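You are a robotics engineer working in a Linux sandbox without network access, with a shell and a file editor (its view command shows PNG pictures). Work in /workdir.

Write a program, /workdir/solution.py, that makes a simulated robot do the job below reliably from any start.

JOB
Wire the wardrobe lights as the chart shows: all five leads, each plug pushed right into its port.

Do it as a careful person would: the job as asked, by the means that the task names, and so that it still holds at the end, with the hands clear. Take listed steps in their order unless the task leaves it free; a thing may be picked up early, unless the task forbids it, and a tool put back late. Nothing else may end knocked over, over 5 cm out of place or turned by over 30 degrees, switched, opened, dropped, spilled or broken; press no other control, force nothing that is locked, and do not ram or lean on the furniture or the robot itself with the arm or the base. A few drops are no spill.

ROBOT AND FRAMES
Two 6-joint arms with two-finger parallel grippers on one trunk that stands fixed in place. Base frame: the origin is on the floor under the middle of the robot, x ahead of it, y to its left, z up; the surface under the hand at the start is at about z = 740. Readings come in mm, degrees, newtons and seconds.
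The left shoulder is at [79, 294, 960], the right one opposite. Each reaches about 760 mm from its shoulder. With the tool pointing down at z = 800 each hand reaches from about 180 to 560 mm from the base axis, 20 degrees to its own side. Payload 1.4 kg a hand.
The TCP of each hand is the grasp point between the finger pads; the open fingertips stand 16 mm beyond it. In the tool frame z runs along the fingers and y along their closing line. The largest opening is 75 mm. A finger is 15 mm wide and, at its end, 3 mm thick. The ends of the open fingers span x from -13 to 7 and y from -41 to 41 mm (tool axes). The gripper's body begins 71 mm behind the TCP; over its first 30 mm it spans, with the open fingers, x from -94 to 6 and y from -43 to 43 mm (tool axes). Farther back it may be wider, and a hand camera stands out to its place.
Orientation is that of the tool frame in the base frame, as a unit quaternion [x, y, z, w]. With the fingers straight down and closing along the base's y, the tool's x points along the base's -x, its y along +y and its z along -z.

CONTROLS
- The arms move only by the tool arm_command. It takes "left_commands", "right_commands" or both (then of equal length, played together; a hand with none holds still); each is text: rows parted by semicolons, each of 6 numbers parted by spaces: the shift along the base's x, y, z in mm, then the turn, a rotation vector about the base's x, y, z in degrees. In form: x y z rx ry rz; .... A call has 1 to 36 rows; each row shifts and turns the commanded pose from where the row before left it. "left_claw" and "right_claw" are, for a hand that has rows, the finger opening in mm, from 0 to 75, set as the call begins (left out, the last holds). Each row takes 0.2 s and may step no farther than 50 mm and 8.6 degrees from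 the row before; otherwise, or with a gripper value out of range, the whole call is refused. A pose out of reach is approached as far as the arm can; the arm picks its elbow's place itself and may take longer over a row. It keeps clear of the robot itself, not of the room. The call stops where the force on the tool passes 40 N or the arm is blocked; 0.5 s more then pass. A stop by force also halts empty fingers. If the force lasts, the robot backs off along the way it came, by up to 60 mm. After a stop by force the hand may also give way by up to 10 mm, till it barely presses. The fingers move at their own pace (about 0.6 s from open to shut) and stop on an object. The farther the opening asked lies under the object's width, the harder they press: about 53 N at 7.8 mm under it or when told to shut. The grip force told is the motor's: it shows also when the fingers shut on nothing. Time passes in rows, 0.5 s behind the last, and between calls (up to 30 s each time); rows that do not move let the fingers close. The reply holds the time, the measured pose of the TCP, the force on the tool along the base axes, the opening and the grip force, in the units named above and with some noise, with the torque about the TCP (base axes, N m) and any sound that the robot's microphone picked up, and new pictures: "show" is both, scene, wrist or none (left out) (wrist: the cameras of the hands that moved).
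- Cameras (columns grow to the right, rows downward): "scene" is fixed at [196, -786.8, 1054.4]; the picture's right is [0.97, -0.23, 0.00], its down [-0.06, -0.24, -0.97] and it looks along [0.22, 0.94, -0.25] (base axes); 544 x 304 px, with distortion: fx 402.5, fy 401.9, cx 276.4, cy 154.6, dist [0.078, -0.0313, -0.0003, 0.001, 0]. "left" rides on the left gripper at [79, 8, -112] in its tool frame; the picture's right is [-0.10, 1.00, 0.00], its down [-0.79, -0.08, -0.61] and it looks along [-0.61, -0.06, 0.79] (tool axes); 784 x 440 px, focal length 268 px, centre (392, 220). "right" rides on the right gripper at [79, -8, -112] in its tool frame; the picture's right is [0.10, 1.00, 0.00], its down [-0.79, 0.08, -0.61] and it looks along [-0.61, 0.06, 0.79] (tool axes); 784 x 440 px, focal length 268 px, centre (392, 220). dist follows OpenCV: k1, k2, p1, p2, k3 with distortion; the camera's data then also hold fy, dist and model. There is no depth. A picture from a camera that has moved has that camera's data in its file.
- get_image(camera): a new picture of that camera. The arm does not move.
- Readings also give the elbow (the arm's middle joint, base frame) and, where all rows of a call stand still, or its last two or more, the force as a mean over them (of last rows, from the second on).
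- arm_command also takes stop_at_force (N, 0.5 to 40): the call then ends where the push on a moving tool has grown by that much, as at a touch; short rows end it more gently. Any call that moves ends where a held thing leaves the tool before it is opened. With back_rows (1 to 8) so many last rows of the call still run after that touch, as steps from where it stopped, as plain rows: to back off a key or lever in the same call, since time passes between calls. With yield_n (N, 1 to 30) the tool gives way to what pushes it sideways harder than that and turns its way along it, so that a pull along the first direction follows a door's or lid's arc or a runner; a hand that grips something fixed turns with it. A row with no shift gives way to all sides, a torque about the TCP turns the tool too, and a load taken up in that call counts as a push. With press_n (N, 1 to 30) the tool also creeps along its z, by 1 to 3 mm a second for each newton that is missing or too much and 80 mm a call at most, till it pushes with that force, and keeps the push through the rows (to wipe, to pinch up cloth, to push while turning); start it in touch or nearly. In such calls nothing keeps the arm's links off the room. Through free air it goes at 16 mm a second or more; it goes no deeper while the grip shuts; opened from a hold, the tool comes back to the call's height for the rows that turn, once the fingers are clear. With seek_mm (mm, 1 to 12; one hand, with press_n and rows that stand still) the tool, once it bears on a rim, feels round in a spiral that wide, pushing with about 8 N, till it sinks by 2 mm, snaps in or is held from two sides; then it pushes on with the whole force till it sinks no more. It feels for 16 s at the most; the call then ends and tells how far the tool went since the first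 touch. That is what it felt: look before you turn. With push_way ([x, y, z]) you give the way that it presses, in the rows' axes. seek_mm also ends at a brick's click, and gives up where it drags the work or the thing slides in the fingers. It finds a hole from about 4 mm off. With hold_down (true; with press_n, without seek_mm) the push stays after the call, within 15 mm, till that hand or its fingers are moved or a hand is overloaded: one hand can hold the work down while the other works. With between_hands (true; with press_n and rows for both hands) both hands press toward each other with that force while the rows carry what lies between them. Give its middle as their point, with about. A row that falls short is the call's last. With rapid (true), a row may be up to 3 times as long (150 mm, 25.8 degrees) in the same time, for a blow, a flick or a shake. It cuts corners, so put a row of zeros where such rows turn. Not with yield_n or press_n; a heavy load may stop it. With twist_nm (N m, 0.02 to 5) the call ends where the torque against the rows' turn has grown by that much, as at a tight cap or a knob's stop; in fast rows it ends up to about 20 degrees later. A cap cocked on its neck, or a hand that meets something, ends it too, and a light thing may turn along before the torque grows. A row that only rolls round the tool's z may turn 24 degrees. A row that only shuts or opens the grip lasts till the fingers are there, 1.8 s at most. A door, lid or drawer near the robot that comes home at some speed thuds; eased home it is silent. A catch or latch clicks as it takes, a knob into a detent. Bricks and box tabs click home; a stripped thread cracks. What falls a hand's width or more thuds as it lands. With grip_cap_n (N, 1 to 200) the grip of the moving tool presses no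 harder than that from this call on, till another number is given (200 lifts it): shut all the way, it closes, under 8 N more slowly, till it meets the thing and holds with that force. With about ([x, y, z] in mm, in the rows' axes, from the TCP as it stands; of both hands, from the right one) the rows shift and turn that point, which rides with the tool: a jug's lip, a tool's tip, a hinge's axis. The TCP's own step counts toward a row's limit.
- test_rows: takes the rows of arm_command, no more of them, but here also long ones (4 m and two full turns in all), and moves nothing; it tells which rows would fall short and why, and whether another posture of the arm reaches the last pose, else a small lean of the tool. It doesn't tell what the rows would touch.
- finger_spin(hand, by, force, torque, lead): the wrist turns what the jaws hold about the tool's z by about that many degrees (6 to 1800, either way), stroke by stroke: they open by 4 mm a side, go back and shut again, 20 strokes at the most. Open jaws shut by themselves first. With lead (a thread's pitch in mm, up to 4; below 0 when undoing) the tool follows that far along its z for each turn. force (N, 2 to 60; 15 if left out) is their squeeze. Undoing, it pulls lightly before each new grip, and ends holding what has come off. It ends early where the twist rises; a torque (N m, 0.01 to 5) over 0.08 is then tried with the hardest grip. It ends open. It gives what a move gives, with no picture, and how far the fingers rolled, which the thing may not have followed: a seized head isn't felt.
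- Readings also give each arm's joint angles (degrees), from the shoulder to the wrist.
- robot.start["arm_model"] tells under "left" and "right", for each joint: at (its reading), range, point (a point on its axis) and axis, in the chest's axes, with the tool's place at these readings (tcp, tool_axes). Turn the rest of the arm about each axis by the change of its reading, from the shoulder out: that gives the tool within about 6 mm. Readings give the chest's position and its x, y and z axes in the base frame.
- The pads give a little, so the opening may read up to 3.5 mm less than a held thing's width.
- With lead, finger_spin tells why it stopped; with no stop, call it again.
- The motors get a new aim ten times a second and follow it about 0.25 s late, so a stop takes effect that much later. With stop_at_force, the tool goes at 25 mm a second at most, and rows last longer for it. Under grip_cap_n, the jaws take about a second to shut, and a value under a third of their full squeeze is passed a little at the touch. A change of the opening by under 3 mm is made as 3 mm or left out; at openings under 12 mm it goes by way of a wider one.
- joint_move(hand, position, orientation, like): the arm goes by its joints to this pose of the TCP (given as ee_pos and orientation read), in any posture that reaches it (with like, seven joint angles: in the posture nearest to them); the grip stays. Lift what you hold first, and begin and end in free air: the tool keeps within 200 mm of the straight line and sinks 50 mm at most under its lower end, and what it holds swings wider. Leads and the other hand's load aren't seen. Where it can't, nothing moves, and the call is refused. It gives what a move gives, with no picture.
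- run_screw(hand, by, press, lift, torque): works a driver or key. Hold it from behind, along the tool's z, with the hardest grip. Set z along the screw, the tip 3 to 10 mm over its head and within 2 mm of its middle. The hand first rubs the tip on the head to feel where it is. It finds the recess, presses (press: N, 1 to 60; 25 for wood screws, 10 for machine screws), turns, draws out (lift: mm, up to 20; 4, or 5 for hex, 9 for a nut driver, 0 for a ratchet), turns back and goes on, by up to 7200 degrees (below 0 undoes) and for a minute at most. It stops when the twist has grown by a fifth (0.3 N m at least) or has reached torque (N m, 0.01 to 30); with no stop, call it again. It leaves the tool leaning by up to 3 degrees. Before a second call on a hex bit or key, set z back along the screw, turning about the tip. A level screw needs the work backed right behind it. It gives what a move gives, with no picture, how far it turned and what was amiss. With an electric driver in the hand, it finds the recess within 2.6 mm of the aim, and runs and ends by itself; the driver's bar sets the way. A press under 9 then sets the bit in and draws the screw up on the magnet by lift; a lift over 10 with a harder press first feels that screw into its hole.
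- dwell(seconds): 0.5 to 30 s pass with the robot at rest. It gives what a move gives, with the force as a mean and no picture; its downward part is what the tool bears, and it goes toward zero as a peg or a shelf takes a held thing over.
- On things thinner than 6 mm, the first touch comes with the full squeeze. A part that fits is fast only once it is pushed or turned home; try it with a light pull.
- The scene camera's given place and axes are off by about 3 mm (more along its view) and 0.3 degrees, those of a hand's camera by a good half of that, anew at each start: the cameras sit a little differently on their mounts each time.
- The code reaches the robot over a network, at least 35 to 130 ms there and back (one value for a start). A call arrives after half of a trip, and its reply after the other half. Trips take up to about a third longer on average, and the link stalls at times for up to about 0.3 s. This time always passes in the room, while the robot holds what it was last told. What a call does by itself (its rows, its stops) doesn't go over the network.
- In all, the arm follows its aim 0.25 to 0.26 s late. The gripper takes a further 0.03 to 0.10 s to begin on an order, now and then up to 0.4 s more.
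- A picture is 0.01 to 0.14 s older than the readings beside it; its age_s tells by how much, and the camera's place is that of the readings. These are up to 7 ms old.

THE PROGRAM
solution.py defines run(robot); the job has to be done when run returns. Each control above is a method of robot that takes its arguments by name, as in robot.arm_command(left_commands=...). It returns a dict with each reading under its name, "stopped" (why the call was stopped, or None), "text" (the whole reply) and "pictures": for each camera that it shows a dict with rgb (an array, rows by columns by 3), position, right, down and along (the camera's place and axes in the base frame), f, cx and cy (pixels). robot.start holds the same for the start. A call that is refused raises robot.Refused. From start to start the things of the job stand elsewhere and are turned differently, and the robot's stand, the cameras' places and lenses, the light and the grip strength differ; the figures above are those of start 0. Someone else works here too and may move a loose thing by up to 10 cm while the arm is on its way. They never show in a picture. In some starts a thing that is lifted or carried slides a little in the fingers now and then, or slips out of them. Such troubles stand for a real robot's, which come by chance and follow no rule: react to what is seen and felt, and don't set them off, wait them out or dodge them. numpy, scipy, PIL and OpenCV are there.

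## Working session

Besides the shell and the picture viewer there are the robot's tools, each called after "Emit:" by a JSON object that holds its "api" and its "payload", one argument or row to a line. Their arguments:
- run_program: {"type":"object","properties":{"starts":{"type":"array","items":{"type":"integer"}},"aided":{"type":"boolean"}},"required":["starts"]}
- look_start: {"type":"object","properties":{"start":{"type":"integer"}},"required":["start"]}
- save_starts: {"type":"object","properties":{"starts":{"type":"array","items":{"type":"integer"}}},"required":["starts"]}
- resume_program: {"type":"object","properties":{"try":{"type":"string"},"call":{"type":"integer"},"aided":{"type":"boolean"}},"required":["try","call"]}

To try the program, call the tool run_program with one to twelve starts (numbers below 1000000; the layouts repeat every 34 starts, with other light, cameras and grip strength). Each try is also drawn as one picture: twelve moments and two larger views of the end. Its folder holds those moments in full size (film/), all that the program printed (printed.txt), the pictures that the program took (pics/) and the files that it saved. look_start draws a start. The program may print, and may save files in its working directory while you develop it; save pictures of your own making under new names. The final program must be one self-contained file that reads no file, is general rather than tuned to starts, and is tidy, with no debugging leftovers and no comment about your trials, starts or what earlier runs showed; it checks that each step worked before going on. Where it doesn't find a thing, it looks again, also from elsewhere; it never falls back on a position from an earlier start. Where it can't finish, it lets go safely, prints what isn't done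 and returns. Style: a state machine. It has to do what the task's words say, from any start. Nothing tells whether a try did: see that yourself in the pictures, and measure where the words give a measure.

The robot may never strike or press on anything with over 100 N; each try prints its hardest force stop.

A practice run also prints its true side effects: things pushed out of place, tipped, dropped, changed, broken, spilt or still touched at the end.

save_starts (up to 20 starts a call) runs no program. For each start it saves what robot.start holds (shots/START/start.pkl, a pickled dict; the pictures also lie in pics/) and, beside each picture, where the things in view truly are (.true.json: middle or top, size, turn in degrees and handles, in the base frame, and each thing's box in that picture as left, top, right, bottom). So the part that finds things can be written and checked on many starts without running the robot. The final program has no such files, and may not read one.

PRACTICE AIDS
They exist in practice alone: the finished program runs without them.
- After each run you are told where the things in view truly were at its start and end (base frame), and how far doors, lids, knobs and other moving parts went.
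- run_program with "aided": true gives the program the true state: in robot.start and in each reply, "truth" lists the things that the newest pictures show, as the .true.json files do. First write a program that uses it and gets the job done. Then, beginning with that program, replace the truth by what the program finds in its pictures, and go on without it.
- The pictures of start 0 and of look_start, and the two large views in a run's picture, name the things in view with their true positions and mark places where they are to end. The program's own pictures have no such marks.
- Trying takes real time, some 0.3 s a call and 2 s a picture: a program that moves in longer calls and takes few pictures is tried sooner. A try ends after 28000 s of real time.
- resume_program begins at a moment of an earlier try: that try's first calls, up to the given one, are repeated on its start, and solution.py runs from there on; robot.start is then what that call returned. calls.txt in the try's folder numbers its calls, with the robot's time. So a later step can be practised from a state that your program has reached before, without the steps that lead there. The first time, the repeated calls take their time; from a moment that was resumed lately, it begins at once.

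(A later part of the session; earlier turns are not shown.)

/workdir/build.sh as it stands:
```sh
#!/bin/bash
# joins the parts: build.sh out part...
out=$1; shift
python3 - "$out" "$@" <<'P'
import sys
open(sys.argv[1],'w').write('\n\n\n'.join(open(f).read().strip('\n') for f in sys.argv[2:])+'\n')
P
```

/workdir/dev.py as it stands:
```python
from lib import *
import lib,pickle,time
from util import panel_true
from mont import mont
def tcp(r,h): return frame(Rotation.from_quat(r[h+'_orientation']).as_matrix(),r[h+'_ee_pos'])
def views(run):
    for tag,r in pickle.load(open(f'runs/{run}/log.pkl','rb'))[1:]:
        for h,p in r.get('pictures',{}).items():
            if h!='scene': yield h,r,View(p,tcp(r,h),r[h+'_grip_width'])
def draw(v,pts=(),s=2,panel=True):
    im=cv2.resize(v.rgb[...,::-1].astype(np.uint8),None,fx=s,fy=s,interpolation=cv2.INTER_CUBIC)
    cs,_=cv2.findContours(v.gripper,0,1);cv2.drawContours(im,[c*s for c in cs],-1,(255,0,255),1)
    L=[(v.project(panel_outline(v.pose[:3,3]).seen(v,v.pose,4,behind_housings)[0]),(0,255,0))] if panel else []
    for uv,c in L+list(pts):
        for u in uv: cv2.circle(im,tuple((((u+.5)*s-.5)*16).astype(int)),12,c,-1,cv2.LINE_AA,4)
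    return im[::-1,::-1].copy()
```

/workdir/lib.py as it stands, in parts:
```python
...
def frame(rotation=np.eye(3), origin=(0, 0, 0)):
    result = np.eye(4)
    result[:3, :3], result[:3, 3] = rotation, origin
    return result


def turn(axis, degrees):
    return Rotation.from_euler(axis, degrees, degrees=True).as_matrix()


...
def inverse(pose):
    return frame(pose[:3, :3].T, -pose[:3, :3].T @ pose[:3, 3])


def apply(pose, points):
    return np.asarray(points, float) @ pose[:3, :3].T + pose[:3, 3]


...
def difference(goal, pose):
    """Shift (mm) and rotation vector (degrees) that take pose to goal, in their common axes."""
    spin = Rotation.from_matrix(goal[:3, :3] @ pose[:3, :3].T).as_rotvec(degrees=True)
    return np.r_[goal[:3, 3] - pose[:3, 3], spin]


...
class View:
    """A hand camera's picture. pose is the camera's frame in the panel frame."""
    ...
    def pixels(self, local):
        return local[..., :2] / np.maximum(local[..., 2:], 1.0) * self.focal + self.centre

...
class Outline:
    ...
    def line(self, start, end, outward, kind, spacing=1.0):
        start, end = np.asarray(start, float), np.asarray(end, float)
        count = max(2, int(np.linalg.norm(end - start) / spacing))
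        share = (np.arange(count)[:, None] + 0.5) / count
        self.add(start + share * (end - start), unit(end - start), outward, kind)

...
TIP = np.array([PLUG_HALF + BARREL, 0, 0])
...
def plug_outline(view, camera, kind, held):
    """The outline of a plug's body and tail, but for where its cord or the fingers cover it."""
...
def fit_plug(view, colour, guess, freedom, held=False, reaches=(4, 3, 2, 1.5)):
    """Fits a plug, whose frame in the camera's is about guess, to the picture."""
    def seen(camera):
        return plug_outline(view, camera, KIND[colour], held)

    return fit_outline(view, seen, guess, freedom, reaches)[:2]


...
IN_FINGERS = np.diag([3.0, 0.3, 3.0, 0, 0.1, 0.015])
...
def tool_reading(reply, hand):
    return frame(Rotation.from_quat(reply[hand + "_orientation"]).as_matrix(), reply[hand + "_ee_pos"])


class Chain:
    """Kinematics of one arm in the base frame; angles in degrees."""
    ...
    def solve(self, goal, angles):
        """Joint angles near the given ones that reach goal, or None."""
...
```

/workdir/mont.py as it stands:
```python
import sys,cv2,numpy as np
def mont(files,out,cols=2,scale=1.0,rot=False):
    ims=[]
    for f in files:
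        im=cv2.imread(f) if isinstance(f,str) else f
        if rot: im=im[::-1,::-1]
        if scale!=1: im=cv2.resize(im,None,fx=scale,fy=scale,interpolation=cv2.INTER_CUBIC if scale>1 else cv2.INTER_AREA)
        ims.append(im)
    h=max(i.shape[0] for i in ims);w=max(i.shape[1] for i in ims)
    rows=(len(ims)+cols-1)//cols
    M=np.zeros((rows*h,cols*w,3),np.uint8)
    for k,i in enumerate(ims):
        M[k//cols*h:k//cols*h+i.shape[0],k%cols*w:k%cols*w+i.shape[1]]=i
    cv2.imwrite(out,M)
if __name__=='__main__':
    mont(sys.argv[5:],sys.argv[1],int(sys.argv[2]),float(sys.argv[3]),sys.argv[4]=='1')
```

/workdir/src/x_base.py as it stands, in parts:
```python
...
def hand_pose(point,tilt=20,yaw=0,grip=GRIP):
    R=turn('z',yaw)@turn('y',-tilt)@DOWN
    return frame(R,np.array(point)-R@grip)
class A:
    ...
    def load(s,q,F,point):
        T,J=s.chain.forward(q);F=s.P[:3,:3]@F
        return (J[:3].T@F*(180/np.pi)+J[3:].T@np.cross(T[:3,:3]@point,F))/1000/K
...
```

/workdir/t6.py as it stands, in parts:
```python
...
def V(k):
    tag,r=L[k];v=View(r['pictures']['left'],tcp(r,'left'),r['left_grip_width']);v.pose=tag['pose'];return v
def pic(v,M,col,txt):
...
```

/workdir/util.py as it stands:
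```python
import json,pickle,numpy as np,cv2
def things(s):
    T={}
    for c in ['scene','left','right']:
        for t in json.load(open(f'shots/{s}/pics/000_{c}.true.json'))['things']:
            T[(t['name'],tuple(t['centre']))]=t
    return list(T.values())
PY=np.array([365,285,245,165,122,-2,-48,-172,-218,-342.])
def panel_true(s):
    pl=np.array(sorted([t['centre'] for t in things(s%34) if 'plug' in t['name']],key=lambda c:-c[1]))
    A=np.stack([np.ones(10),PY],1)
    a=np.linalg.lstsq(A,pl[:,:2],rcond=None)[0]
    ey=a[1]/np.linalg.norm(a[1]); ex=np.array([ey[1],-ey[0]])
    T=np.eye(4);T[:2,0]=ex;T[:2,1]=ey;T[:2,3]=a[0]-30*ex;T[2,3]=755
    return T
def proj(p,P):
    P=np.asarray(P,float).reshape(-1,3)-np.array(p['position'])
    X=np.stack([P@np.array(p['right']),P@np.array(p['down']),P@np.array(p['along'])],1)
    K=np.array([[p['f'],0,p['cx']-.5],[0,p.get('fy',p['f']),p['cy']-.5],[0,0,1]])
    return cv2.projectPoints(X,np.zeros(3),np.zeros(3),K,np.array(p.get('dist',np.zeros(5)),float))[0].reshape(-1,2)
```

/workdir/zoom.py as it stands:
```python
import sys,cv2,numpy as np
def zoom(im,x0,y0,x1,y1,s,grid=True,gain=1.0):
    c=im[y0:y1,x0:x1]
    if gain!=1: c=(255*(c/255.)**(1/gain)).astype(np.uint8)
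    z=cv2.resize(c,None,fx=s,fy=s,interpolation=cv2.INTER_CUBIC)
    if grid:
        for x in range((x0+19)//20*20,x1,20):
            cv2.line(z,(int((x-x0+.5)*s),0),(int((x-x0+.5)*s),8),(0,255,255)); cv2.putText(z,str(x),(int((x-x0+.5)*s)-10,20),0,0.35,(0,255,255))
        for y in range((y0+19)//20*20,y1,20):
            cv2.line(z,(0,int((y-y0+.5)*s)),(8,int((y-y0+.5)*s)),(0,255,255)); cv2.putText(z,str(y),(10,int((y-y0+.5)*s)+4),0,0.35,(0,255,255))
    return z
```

Emit:
{"api": "run_program", "payload": {
  "starts": [0],
  "aided": true
}}

```text
start 0: the program ran to its end; ended at 109 s after 48 calls; force stops 0; side effects: none; picture: runs/009_start0/film.png
truly, at the start (base frame, mm): red light lead middle [302.0, 351.0, 758.0]; red barrel plug middle [379.0, 390.0, 760.0], turned -90.0 degrees; red barrel plug middle [379.0, 310.0, 760.0], turned -90.0 degrees; black light lead middle [301.0, 231.0, 758.0]; black barrel plug middle [379.0, 270.0, 760.0], turned -90.0 degrees; black barrel plug middle [378.0, 190.0, 760.0], turned -90.0 degrees; white light lead middle [272.0, 86.0, 757.0]; white barrel plug middle [378.0, 147.0, 760.0], turned -90.0 degrees; white barrel plug middle [377.0, 23.0, 760.0], turned -90.0 degrees; white light lead middle [271.0, -84.0, 757.0]; white barrel plug middle [377.0, -23.0, 760.0], turned -90.0 degrees; white barrel plug middle [376.0, -147.0, 760.0], turned -90.0 degrees; white light lead middle [270.0, -254.0, 757.0]; white barrel plug middle [376.0, -193.0, 760.0], turned -90.0 degrees; white barrel plug middle [375.0, -317.0, 760.0], turned -90.0 degrees; wardrobe light panel middle [347.0, 26.0, 763.0], turned -90.0 degrees
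truly, at the end (base frame, mm): red light lead middle [317.0, 352.0, 758.0]; red barrel plug middle [394.0, 391.0, 761.0], turned -90.0 degrees; red barrel plug middle [394.0, 311.0, 761.0], turned -90.0 degrees; black light lead middle [349.0, 156.0, 763.0]; black barrel plug middle [391.0, 256.0, 761.0], turned -45.0 degrees; black barrel plug middle [439.0, 105.0, 774.0], turned -90.0 degrees; white light lead middle [310.0, 48.0, 760.0]; white barrel plug middle [436.0, 65.0, 773.0], turned -91.0 degrees; white barrel plug middle [391.0, 20.0, 761.0], turned -74.0 degrees; white light lead middle [284.0, -83.0, 757.0]; white barrel plug middle [390.0, -22.0, 761.0], turned -91.0 degrees; white barrel plug middle [388.0, -146.0, 761.0], turned -91.0 degrees; white light lead middle [281.0, -253.0, 757.0]; white barrel plug middle [388.0, -192.0, 761.0], turned -91.0 degrees; white barrel plug middle [385.0, -316.0, 761.0], turned -91.0 degrees; wardrobe light panel middle [363.0, 26.0, 763.0], turned -91.0 degrees
```

```bash
cd /workdir && cat runs/009_start0/out.txt
```

```text
1  t 3.0 G [ -61.6 -328.5  201.2] F [1.5 0.7 0.9] w 75.1 0 
2 above t 5.4 G [ 29.1 120.5  51.9] F [0.3 0.9 1.1] w 28.1 0.63 
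plug [ 31.5 122.5   5.5] 0.66
3 near t 9.3 G [ 26.5 122.6  17.9] F [-1.7  0.7  0.1] w 28.1 0.62 
4 down t 11.2 G [ 33.5 120.4   9.6] F [-0.1 -0.2  1.2] w 28.1 0 
5 shut t 12.8 G [ 33.  119.7   9.9] F [ 0.2 -0.1  1.1] w 9.3 0.61 
held [ 4.3 -0.1 14.8] 0.86
6 lift t 14.3 tip [ 48.9 121.3  26.7] pre [ 48.9 121.3  26.7] rot [ 0.4  0.7 -0.3] F [ 0.6  0.1 -1.4] w 9.3 0 
7 carry t 16.1 tip [69.9 39.9 33. ] pre [69.9 39.9 33. ] rot [-0.2 -0.1 -0.4] F [-2.2  2.5  0.1] w 9.3 0 
8 front t 19.7 tip [79.4 41.4 13.8] pre [79.6 41.1 15.4] rot [ 0.1  0.1 -0.1] F [-0.4  0.2 -0.3] w 9.3 0.59 
9 front(4, 0) t 23.4 tip [83.1 42.8 14.7] pre [83.5 43.1 14.6] rot [ 0.1  0.1 -0.3] F [-0.8  0.5 -0.4] w 9.3 0.58 
10 touch t 25.3 tip [90.1 40.9 17.7] pre [91.7 41.5 17.9] rot [-0.6 -0.8 -0.2] F [-4.6  1.2 -1.6] w 9.3 0.61 
11 6N t 27.0 tip [92.  40.7 18. ] pre [92.6 40.9 18.1] rot [-0.6 -0.8 -0.1] F [-7.2  1.2 -2. ] w 9.3 0.6 
12 front(0, 3.5) t 30.6 tip [89.6 41.7 19. ] pre [86.8 40.1 18.8] rot [-0.  -0.1  0.3] F [-0.1 -0.2 -0.3] w 9.3 0.59 
13 touch t 32.5 tip [90.8 41.7 19.9] pre [92.3 42.9 19.9] rot [ 0.  -0.4  0.4] F [-3.5  1.1 -1.8] w 9.3 0.59 
14 6N t 34.2 tip [90.5 41.8 20.2] pre [91.6 42.2 20.3] rot [ 0.  -0.5  0.4] F [-6.1  1.1 -1.9] w 9.3 0.6 
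15 front(0, -3) t 37.9 tip [88.8 42.1 15.3] pre [86.2 40.4 14.8] rot [-0.  -0.1  0.4] F [-0.8  0.7 -0.2] w 9.3 0.59 
16 touch t 39.8 tip [91.1 40.1 16.6] pre [92.8 41.7 16.9] rot [-0.2 -0.5  0.3] F [-2.6  1.2 -0.2] w 9.6 0.6 
17 6N t 41.5 tip [92.1 40.4 16.6] pre [92.9 40.4 17.1] rot [-0.2 -0.6  0.2] F [-5.6  1.  -1.4] w 9.6 0.59 
18 front(-2, 0) t 45.2 tip [88.1 40.4 15.6] pre [85.6 38.5 14.9] rot [0.1 0.1 0.2] F [ 0.  -0.  -0.4] w 9.6 0.6 
19 touch t 47.1 tip [90.4 40.3 16.4] pre [92.1 41.9 16.8] rot [ 0.3 -0.4  0.3] F [-3.8  2.7 -1.7] w 9.6 0.6 
20 6N t 48.8 tip [91.2 40.2 16.9] pre [92.1 40.5 16.9] rot [ 0.4 -0.3  0.3] F [-6.5  2.7 -2.3] w 9.6 0.6 
21 front(0, 0) t 52.5 tip [86.  41.5 14.2] pre [83.9 40.3 13.9] rot [0.1 0.3 0.1] F [-0.6  0.8 -0.5] w 9.6 0.6 
22 touch t 54.4 tip [90.6 40.2 16.6] pre [91.8 41.5 16.8] rot [ 0.  -0.6  0.3] F [-4.   1.4 -1.1] w 9.6 0.61 
23 6N t 56.1 tip [91.9 40.5 16.6] pre [92.5 40.4 16.9] rot [ 0.2 -0.7  0.2] F [-5.1  1.5 -2. ] w 9.6 0.59 
24 push8 t 57.8 tip [93.  40.6 16.6] pre [94.  40.8 16.7] rot [ 0.  -0.2  0.3] F [-9.6  1.6 -2.2] w 9.6 0.61 
25 push11 t 59.5 tip [94.4 40.6 16.7] pre [95.3 40.9 16.9] rot [-0.1 -0.3  0.3] F [-9.7  0.2 -3.3] w 9.6 0.61 
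26 push14 t 61.2 tip [95.6 40.5 16.7] pre [96.6 40.8 16.9] rot [ 0.  -0.2  0.2] F [-14.1   0.9  -2. ] w 9.6 0.63 
27 push17 t 62.8 tip [95.9 40.4 16.6] pre [96.9 40.8 17. ] rot [-0.2  0.1  0.2] F [-17.2   1.4  -4.5] w 9.6 0.61 
28 push20 t 65.0 tip [98.5 40.7 19.3] pre [105.3  40.   17.8] rot [-1.2 -1.5  1.1] F [-16.1   1.6  -4.8] w 9.6 0.59 ['stopped in row 5 (left hand): the arm was blocked; the commanded pose is now the measured one']
29 unload t 67.7 tip [98.6 40.8 19.3] pre [98.2 40.3 18.9] rot [-0.5 -0.6  0.6] F [-4.1  1.6  0.3] w 9.6 0.6 
30 open t 69.6 tip [98.4 40.8 19.2] pre [98.1 40.6 19.4] rot [-0.4 -0.6  0.7] F [ 0.6 -0.4  0.3] w 23.5 0.59 
31 up t 71.7 G [71.1 45.4 55. ] F [ 0.4  0.2 -1.7] w 23.5 0.63 
32 above t 73.9 G [ 30.1 163.3  45.6] F [ 1.9 -1.4 -0.6] w 27.5 0.62 
plug [ 29.6 165.2   5.5] 0.8
33 near t 77.6 G [ 30.7 164.6  19.2] F [ 0.5 -0.1 -0.3] w 27.5 0.61 
34 down t 79.5 G [ 29.3 164.8   9.3] F [ 0.1 -0.2  1.3] w 27.5 0 
35 shut t 81.1 G [ 28.6 165.    9.3] F [ 0.1 -0.2  0.7] w 9.6 0.62 
held [ 2.  -0.2 15. ] 0.73
36 lift t 82.6 tip [ 48.9 166.6  28.3] pre [ 48.9 166.6  28.3] rot [ 0.4 -0.1  0.7] F [ 0.   0.8 -1.1] w 9.6 0 
37 carry t 84.4 tip [72.7 82.  36.7] pre [72.7 82.  36.7] rot [-0.3 -1.3  0.6] F [-2.1  1.8  0.5] w 9.6 0 
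38 front t 88.0 tip [82.  82.2 16.4] pre [82.2 82.2 17.9] rot [ 0.4 -0.9  0.3] F [-1.7  1.2 -0.4] w 9.6 0.56 
39 front(0, 0) t 91.7 tip [88.8 81.4 16.9] pre [88.8 81.3 17.1] rot [ 0.2 -0.8  0.3] F [ 0.3 -0.6 -0.4] w 9.6 0.57 
40 touch t 93.6 tip [91.  80.2 17.7] pre [92.3 81.2 17.8] rot [ 0.2 -1.1  0.5] F [-4.8  1.6 -2.8] w 9.6 0.54 
41 6N t 95.3 tip [92.2 79.9 17.9] pre [92.9 80.1 18.2] rot [ 0.2 -1.1  0.4] F [-7.1  2.  -1.4] w 9.6 0.55 
42 push8 t 97.0 tip [93.8 80.7 17.5] pre [94.7 80.5 17.9] rot [ 0.3 -0.9  0.3] F [-9.9  1.5 -2.7] w 9.6 0.56 
43 push11 t 98.6 tip [94.6 80.3 17.8] pre [95.4 80.8 17.7] rot [ 0.2 -0.8  0.4] F [-13.1   1.   -1.1] w 9.6 0.56 
44 push14 t 100.3 tip [95.4 80.2 17.6] pre [96.5 80.4 18.3] rot [ 0.1 -0.6  0.4] F [-15.9   1.5  -2.3] w 9.6 0.56 
45 push17 t 102.6 tip [99.7 80.3 18.5] pre [99.5 79.3 17.1] rot [-0.4 -1.1  0.9] F [-16.2   1.3  -3.6] w 9.6 0.55 ['heard: snap', 'stopped in row 5 (left hand): the arm was blocked; the commanded pose is now the measured one']
46 unload t 105.3 tip [99.6 80.5 18.5] pre [99.6 80.3 18.3] rot [-0.1 -0.6  0.7] F [-1.3 -0.1 -0.6] w 9.6 0.56 
47 open t 106.8 tip [99.7 80.7 18.6] pre [99.7 80.6 18.5] rot [-0.2 -0.5  0.5] F [-1.5 -0.1  0.1] w 23.5 0.55 
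48 up t 108.9 G [68.6 85.3 54.9] F [-0.1  0.7 -1.2] w 23.5 0.59 
```

```bash
cd /workdir && cat > t9.py <<'E'
from dev import *
from zoom import zoom
import sys
np.set_printoptions(suppress=True,linewidth=200,precision=2)
L=pickle.load(open('runs/009_start0/log.pkl','rb'));ims=[]
def V(k):
    tag,r=L[k];v=View(r['pictures']['left'],tcp(r,'left'),r['left_grip_width']);v.pose=tag['pose'];return v
def pic(v,M,col,txt,held):
    im=v.rgb[...,::-1].astype(np.uint8);c=v.pixels(M[:3,3]).astype(int);x0,y0=max(0,c[0]-40),max(0,c[1]-50);s=5
    z=zoom(im,x0,y0,x0+80,y0+100,s,False,1.3)
    P,n,_=plug_outline(v,inverse(M),0,held)
    for u,nn in list(zip(v.pixels(apply(M,P)),n))[::3]:
        a=(u-(x0,y0)+.5)*s-.5
        cv2.line(z,tuple(a.round().astype(int)),tuple((a+3*nn).round().astype(int)),(0,255,0),1)
    z=z[::-1,::-1].copy();cv2.putText(z,txt,(5,20),0,.6,(0,255,255),2);ims.append(z)
for k in (5,8,11,17,24,27,28,29,35,38,44,45,46):
    v=V(k);col='white' if k<32 else 'black';M0=inverse(v.mount)@L[k+1][0]['held']
    M,sh=fit_plug(v,col,M0,IN_FINGERS,True);W=v.pose@M
    print(k,round(sh,2),(v.mount@M)[:3,3],apply(W,TIP),Rotation.from_matrix(W[:3,:3]).as_rotvec(degrees=True))
    if k in(27,28,44,45):pic(v,M,col,str(k),True)
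for k,y,col in((30,40,'white'),(31,40,'white'),(32,40,'white'),(47,80,'black'),(48,80,'black'),(48,40,'white')):
    v=V(k);M,sh=fit_plug(v,col,inverse(v.pose)@frame(origin=(76,y,17)),np.diag([3,.5,.3,0,.02,.03]));W=v.pose@M
    print(k,col,round(sh,2),apply(W,TIP),Rotation.from_matrix(W[:3,:3]).as_rotvec(degrees=True));pic(v,M,col,str(k),False)
mont(ims,'v/a.png',5)
print(L[45][1].keys(),L[45][1].get('heard'))
E
python3 t9.py
```

```text
5 0.86 [ 4.39 -0.08 14.68] [ 54.52 119.62   5.74] [-0.   -0.44 -0.02]
8 0.91 [ 4.73 -0.15 14.36] [78.82 41.29 14.36] [ 0.07 -0.6  -0.08]
11 0.92 [ 4.64 -0.24 14.19] [91.43 40.51 17.76] [-0.64  0.9  -0.01]
17 0.91 [ 4.89 -0.19 13.87] [91.16 40.38 17.77] [-0.2  -1.78  0.43]
24 0.92 [ 4.79 -0.24 13.64] [92.11 40.49 17.86] [ 0.03 -1.13  0.58]
27 0.92 [ 4.69 -0.18 14.01] [95.23 40.38 17.64] [-0.21 -1.19  0.38]
28 0.89 [ 4.54 -0.18 15.14] [98.33 40.54 16.58] [-1.29  4.28  1.14]
29 0.91 [ 4.81 -0.21 15.16] [98.12 40.63 16.82] [-0.51  4.51  0.69]
35 0.74 [ 1.94 -0.2  15.17] [ 52.59 164.97   5.35] [-0.    0.07  0.44]
38 0.56 [ 2.08 -0.21 15.61] [82.17 82.14 15.05] [0.35 1.04 0.19]
44 0.46 [ 1.71 -0.17 15.19] [95.72 80.24 17.53] [ 0.07 -0.65  0.3 ]
45 0.45 [ 1.95 -0.2  15.  ] [99.75 80.35 18.3 ] [-0.39 -0.45  0.97]
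46 0.46 [ 2.05 -0.26 14.72] [99.43 80.48 18.37] [-0.13  0.43  0.87]
30 white 0.89 [98.17 40.2  17.15] [ 0.   -0.21 -0.03]
31 white 0.91 [98.13 40.31 17.05] [ 0.   -0.06 -0.1 ]
32 white 0.64 [98.59 39.86 17.05] [-0.    0.35  0.76]
47 black 0.25 [100.74  80.27  16.97] [0.   0.11 0.51]
48 black 0.5 [100.    80.57  16.9 ] [0.   0.22 0.17]
48 white 0.94 [97.88 40.61 17.1 ] [-0.   -0.33  0.13]
dict_keys(['stopped', 'text', 't', 'left_ee_pos', 'left_orientation', 'left_force', 'left_mean force', 'left_torque', 'left_grip_width', 'left_gripper_force', 'left_joint angles', 'left_elbow', 'right_ee_pos', 'right_orientation', 'right_force', 'right_mean force', 'right_torque', 'right_grip_width', 'right_gripper_force', 'right_joint angles', 'right_elbow', "left joints allow a turn about the tool's z of", 'chest position', 'chest axes', 'heard', 'stops so far', 'stopped in row 5 (left hand)', 'truth', 'pictures']) snap
```

View /workdir/v/a.png

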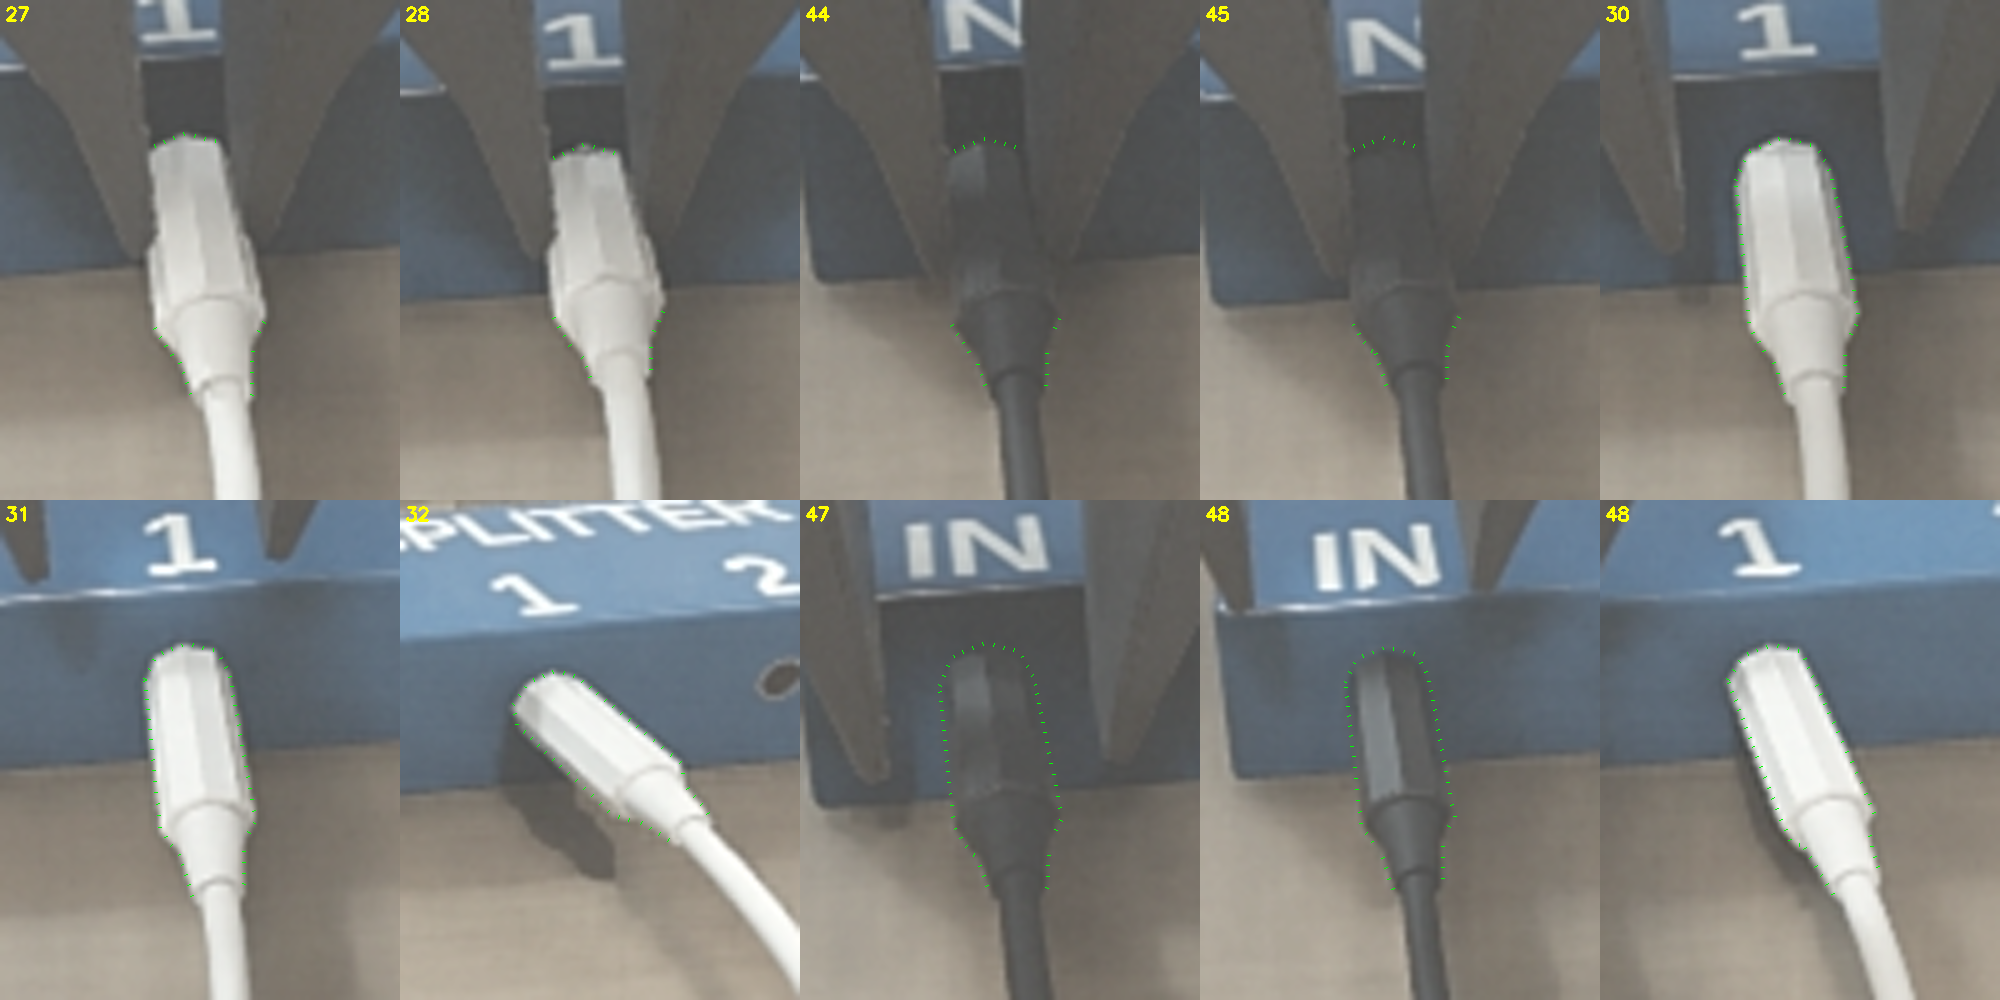

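```bash
cd /workdir && cat > src/x_exp5.py <<'E'
def body(robot,log):
    res=[]
    r=robot.arm_command(right_commands=';'.join(['0 -40 0 0 0 0']*7))
    c=Chain(robot.start,'left');T=tool_reading(robot.start,'left');q=c.home
    for y in(-200,-50,100,250,330,450):
        for tilt in(0,10,20,30):
            for x in(150,200,250,280,310,340,370,450,520,560,600,640):
                g=hand_pose((x,y,765),tilt)
                d=difference(g,T)
                r=robot.test_rows(left_commands=' '.join('%.2f'%v for v in d))
                qq=c.solve(g,q)
                res.append((x,y,tilt,qq,r['text']))
    pickle.dump(res,open('map.pkl','wb'))
E
./build.sh solution.py lib.py src/x_base.py src/x_exp5.py
```

```text
(no output)
```

Emit:
{"api": "run_program", "payload": {
  "starts": [0]
}}

```text
start 0: the program ran to its end; ended at 32 s after 289 calls; force stops 0; side effects: none; picture: runs/010_start0/film.png
truly, at the start (base frame, mm): red light lead middle [302.0, 351.0, 758.0]; red barrel plug middle [379.0, 390.0, 760.0], turned -90.0 degrees; red barrel plug middle [379.0, 310.0, 760.0], turned -90.0 degrees; black light lead middle [301.0, 231.0, 758.0]; black barrel plug middle [379.0, 270.0, 760.0], turned -90.0 degrees; black barrel plug middle [378.0, 190.0, 760.0], turned -90.0 degrees; white light lead middle [272.0, 86.0, 757.0]; white barrel plug middle [378.0, 147.0, 760.0], turned -90.0 degrees; white barrel plug middle [377.0, 23.0, 760.0], turned -90.0 degrees; white light lead middle [271.0, -84.0, 757.0]; white barrel plug middle [377.0, -23.0, 760.0], turned -90.0 degrees; white barrel plug middle [376.0, -147.0, 760.0], turned -90.0 degrees; white light lead middle [270.0, -254.0, 757.0]; white barrel plug middle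 [376.0, -193.0, 760.0], turned -90.0 degrees; white barrel plug middle [375.0, -317.0, 760.0], turned -90.0 degrees; wardrobe light panel middle [347.0, 26.0, 763.0], turned -90.0 degrees
truly, at the end (base frame, mm): red light lead middle [302.0, 351.0, 758.0]; red barrel plug middle [379.0, 390.0, 760.0], turned -90.0 degrees; red barrel plug middle [379.0, 310.0, 760.0], turned -90.0 degrees; black light lead middle [301.0, 231.0, 758.0]; black barrel plug middle [379.0, 270.0, 760.0], turned -90.0 degrees; black barrel plug middle [378.0, 190.0, 760.0], turned -90.0 degrees; white light lead middle [272.0, 86.0, 757.0]; white barrel plug middle [378.0, 147.0, 760.0], turned -90.0 degrees; white barrel plug middle [377.0, 23.0, 760.0], turned -90.0 degrees; white light lead middle [271.0, -84.0, 757.0]; white barrel plug middle [377.0, -23.0, 760.0], turned -90.0 degrees; white barrel plug middle [376.0, -147.0, 760.0], turned -90.0 degrees; white light lead middle [270.0, -254.0, 757.0]; white barrel plug middle [376.0, -193.0, 760.0], turned -90.0 degrees; white barrel plug middle [375.0, -317.0, 760.0], turned -90.0 degrees; wardrobe light panel middle [347.0, 26.0, 763.0], turned -90.0 degrees
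```

```bash
cd /workdir && python3 - <<'E'
import pickle,re,numpy as np
R=pickle.load(open('runs/010_start0/map.pkl','rb'))
print(set(re.sub(r'[-\d.]+','#',r[4]) for r in R))
last=None
for x,y,t,q,txt in R:
    if (y,t)!=last: print(f'\n{y:5d} {t:2d}',end=' ');last=(y,t)
    k='.' if 'short' not in txt or 'no row' in txt else ('B' if 'body' in txt else 'R')
    print(k+('   -       ' if q is None else '%4d%4d%4d'%(q[1],q[2],q[3]))[:12].ljust(12),end='|')
E
```

```text
{"left hand would fall short: row # (row #: the arm can't take that pose from this posture; short by # mm and # degrees; no clear posture reaches the last pose from here)", "left hand would fall short: row # (row #: the arm can't take that pose from this posture; short by # mm and # degrees; no clear posture reaches the last pose from here; it does with the tool turned by [#, #, #] degrees about the base axes)", 'left hand would fall short: row # (row #: joint # at its end (# is at the shoulder); short by # mm and # degrees; no clear posture reaches the last pose from here; it does with the tool turned by [#, #, #] degrees about the base axes)', 'left hand would fall short: row # (row #: joint # at its end (# is at the shoulder); short by # mm and # degrees; no clear posture reaches the last pose from here)', 'left hand would fall short: row # (row #: the arm is stretched; short by # mm and # degrees; no clear posture reaches the last pose from here; it does with the tool turned by [#, #, #] degrees about the base axes)', "left hand would fall short: row # (row #: the arm would meet the robot's body; short by # mm and # degrees; another posture of the arm reaches the last pose)", "left hand would fall short: row # (row #: the arm would meet the robot's body; short by # mm and # degrees; no clear posture reaches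 the last pose from here; it does with the tool turned by [#, #, #] degrees about the base axes)", "left hand would fall short: row # (row #: the arm would meet the robot's body; short by # mm and # degrees; no clear posture reaches the last pose from here)", 'every row is in reach'}

 -200  0 B  70  41  68|.   -        |R   -        |R   -        |R   -        |R   -        |R   -        |R   -        |R   -        |R   -        |R   -        |R   -        |
 -200 10 B  65  49  63|.  70  39  67|R   -        |R   -        |R   -        |R   -        |R   -        |R   -        |R   -        |R   -        |R   -        |R   -        |
 -200 20 B  63  53  60|B  65  48  60|B  70  38  63|B  76  26  68|R   -        |R   -        |R   -        |R   -        |R   -        |R   -        |R   -        |R   -        |
 -200 30 B  62  56  58|B  63  54  55|B  66  49  55|B  68  44  56|B  72  36  58|.  82  16  67|R   -        |R   -        |R   -        |R   -        |R   -        |R   -        |
  -50  0 B  36 105  38|.  40  98  41|.  44  90  45|.  48  83  48|.  52  75  51|.  57  66  56|.  62  55  61|R   -        |R   -        |R   -        |R   -        |R   -        |
  -50 10 B  33 109  34|.  36 104  35|.  39  97  37|.  42  92  38|.  46  86  41|.  49  79  44|.  54  71  47|.  73  33  65|R   -        |R   -        |R   -        |R   -        |
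  -50 20 B  31 112  31|B  33 109  30|B  36 104  30|B  38 100  30|.  41  95  31|.  44  90  33|.  47  83  35|.  60  59  45|R   -        |R   -        |R   -        |R   -        |
  -50 30 B  31 113  30|B  32 112  26|B  34 109  23|B  36 106  22|B  38 103  22|.  40  98  22|.  43  93  23|.  53  75  29|.  67  48  40|R   -        |R   -        |R   -        |
  100  0 B  14 141  24|.  19 133  26|.  25 124  30|.  29 117  32|.  33 110  35|.  37 103  39|.  42  94  42|.  57  66  56|R   -        |R   -        |R   -        |R   -        |
  100 10 B   9 146  19|.  14 140  19|.  19 132  20|.  23 126  22|.  26 120  24|.  30 114  26|.  35 106  29|.  47  83  39|.  63  52  54|R   -        |R   -        |R   -        |
  100 20 B   6 149  16|B  10 145  13|B  14 139  11|B  18 135  12|.  21 129  13|.  25 123  14|.  29 117  16|.  40  97  24|.  53  74  34|.  62  55  43|.   -        |R   -        |
  100 30 B   6 152  14|B   8 150   7|B  12 146   2|B  15 142   1|B  18 138   1|.  21 133   1|.  25 127   2|.  35 109   8|.  46  90  16|.  53  76  22|.  62  58  30|.  80  22  48|
  250  0 B  -4 163  21|.   6 152  21|.  14 141  24|.  19 134  26|.  24 126  29|.  29 118  32|.  33 110  36|.  48  83  47|.  66  49  64|R   -        |R   -        |R   -        |
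  250 10 B -17 170  18|B  -4 161  13|.   5 151  13|.  11 144  14|.  16 137  16|.  21 129  18|.  26 122  21|.  39  99  31|.  53  73  43|.  64  51  53|R   -        |R   -        |
  250 20 B   -        |B -14 170   5|B  -1 160   1|B   4 154   1|.   9 147   2|.  14 140   4|.  19 133   6|.  32 112  15|.  44  90  24|.  52  75  32|.  63  54  41|R   -        |
  250 30 B   -        |B   -        |B  -8 170 -10|B  -1 164 -12|B   4 158 -12|.  10 151 -11|.  15 144  -9|.  27 124  -1|.  38 105   6|.  45  92  12|.  53  77  19|.  63  57  29|
  330  0 B  -5 164  21|.   5 153  21|.  14 142  23|.  18 134  26|.  23 127  28|.  28 119  32|.  33 110  35|.  47  84  47|.  65  50  64|R   -        |R   -        |R   -        |
  330 10 B -20 172  18|B  -5 162  13|.   5 151  12|.  10 145  14|.  15 138  16|.  20 130  18|.  25 122  21|.  39  99  31|.  52  73  43|.  63  52  53|R   -        |R   -        |
  330 20 B   -        |B -17 171   6|B  -3 161   1|B   3 155   1|.   8 148   2|.  14 141   4|.  19 134   6|.  31 113  14|.  44  91  24|.  52  75  31|.  62  55  41|R   -        |
  330 30 B   -        |B   -        |B  -9 171 -11|B  -2 165 -13|B   4 159 -13|.   9 152 -11|.  14 145  -9|.  26 125  -2|.  38 105   6|.  44  92  12|.  52  77  19|.  62  58  28|
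  450  0 B   7 150  21|.  14 141  23|.  20 131  27|.  25 125  29|.  29 117  32|.  33 110  35|.  38 101  39|.  53  74  52|.  75  30  74|R   -        |R   -        |R   -        |
  450 10 B   1 156  16|.   7 149  16|.  14 140  17|.  18 134  18|.  22 128  20|.  26 121  23|.  30 113  26|.  43  90  35|.  58  62  48|.  72  35  62|R   -        |R   -        |
  450 20 B  -3 160  13|B   2 155   9|.   8 148   7|.  12 143   7|.  16 137   8|.  20 131  10|.  24 124  12|.  36 104  20|.  49  82  29|.  57  65  37|.  70  40  50|R   -        |
  450 30 B  -3 163  11|B   0 161   2|B   5 156  -2|B   8 151  -4|B  12 146  -4|.  16 141  -3|.  20 135  -2|.  31 116   3|.  42  97  11|.  49  83  17|.  57  67  25|.  69  44  37|
```

```bash
cd /workdir && python3 - <<'E'
from dev import *
np.set_printoptions(suppress=True,linewidth=200,precision=0)
L=pickle.load(open('runs/008_start0/log.pkl','rb'))
for k in (7,11,12,13,17,21,32,36,37,38):
    a=L[k][0]['aim'];print(k,L[k][0]['tag'],a[:3,3],'tilt',np.degrees(np.arcsin(a[0,2])).round(1),'cam',apply(a,(79,8,-112)),[l for l in L[k][1]['text'].split('\n') if 'short' in l])
for t,x in((0,150),(0,200),(10,150),(10,200),(20,280),(20,310),(30,310),(30,340)):
    R=turn('y',-t)@np.diag([-1.,1,-1]);a=frame(R,np.array((x,0,765))-R@(2,0,11));print(t,x,apply(a,(79,8,-112)))
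E
```

```text
7 load(0, 0, -22) [310. 117. 728.] tilt 14.5 cam [206. 118. 818.] []
11 load(0, 0, -22) [310. 117. 728.] tilt 14.5 cam [206. 118. 818.] []
12 load(-4, 0, -22) [292. 124. 724.] tilt 11.2 cam [193. 124. 820.] []
13 load(-8, 0, -22) [274. 130. 721.] tilt 7.9 cam [181. 129. 823.] ["left hand out of reach, approached as far as the arm can: row 3 (row 3: the arm would meet the robot's body; short by 6.0 mm and 1.0 degrees)"]
17 load(0, 8, -22) [298. 150. 724.] tilt 11.6 cam [198. 140. 818.] []
21 load(0, -8, -22) [321.  83. 736.] tilt 17.0 cam [213.  96. 820.] []
32 load(0, 0, -22) [301. 337. 737.] tilt 14.5 cam [196. 348. 825.] []
36 load(0, 0, -22) [301. 337. 737.] tilt 14.5 cam [196. 348. 825.] []
37 load(-4, 0, -22) [277. 334. 732.] tilt 10.1 cam [180. 346. 828.] ["left hand out of reach, approached as far as the arm can: row 4 (row 4: the arm would meet the robot's body; short by 3.0 mm and 1.0 degrees)"]
38 load(-8, 0, -22) [254. 331. 729.] tilt 5.7 cam [164. 343. 832.] ["left hand out of reach, approached as far as the arm can: row 1 (row 1: the arm would meet the robot's body; short by 6.0 mm and 1.0 degrees)"]
0 150 [ 73.   8. 888.]
0 200 [123.   8. 888.]
10 150 [ 53.   8. 873.]
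10 200 [103.   8. 873.]
20 280 [166.   8. 854.]
20 310 [196.   8. 854.]
30 310 [182.   8. 833.]
30 340 [212.   8. 833.]
```

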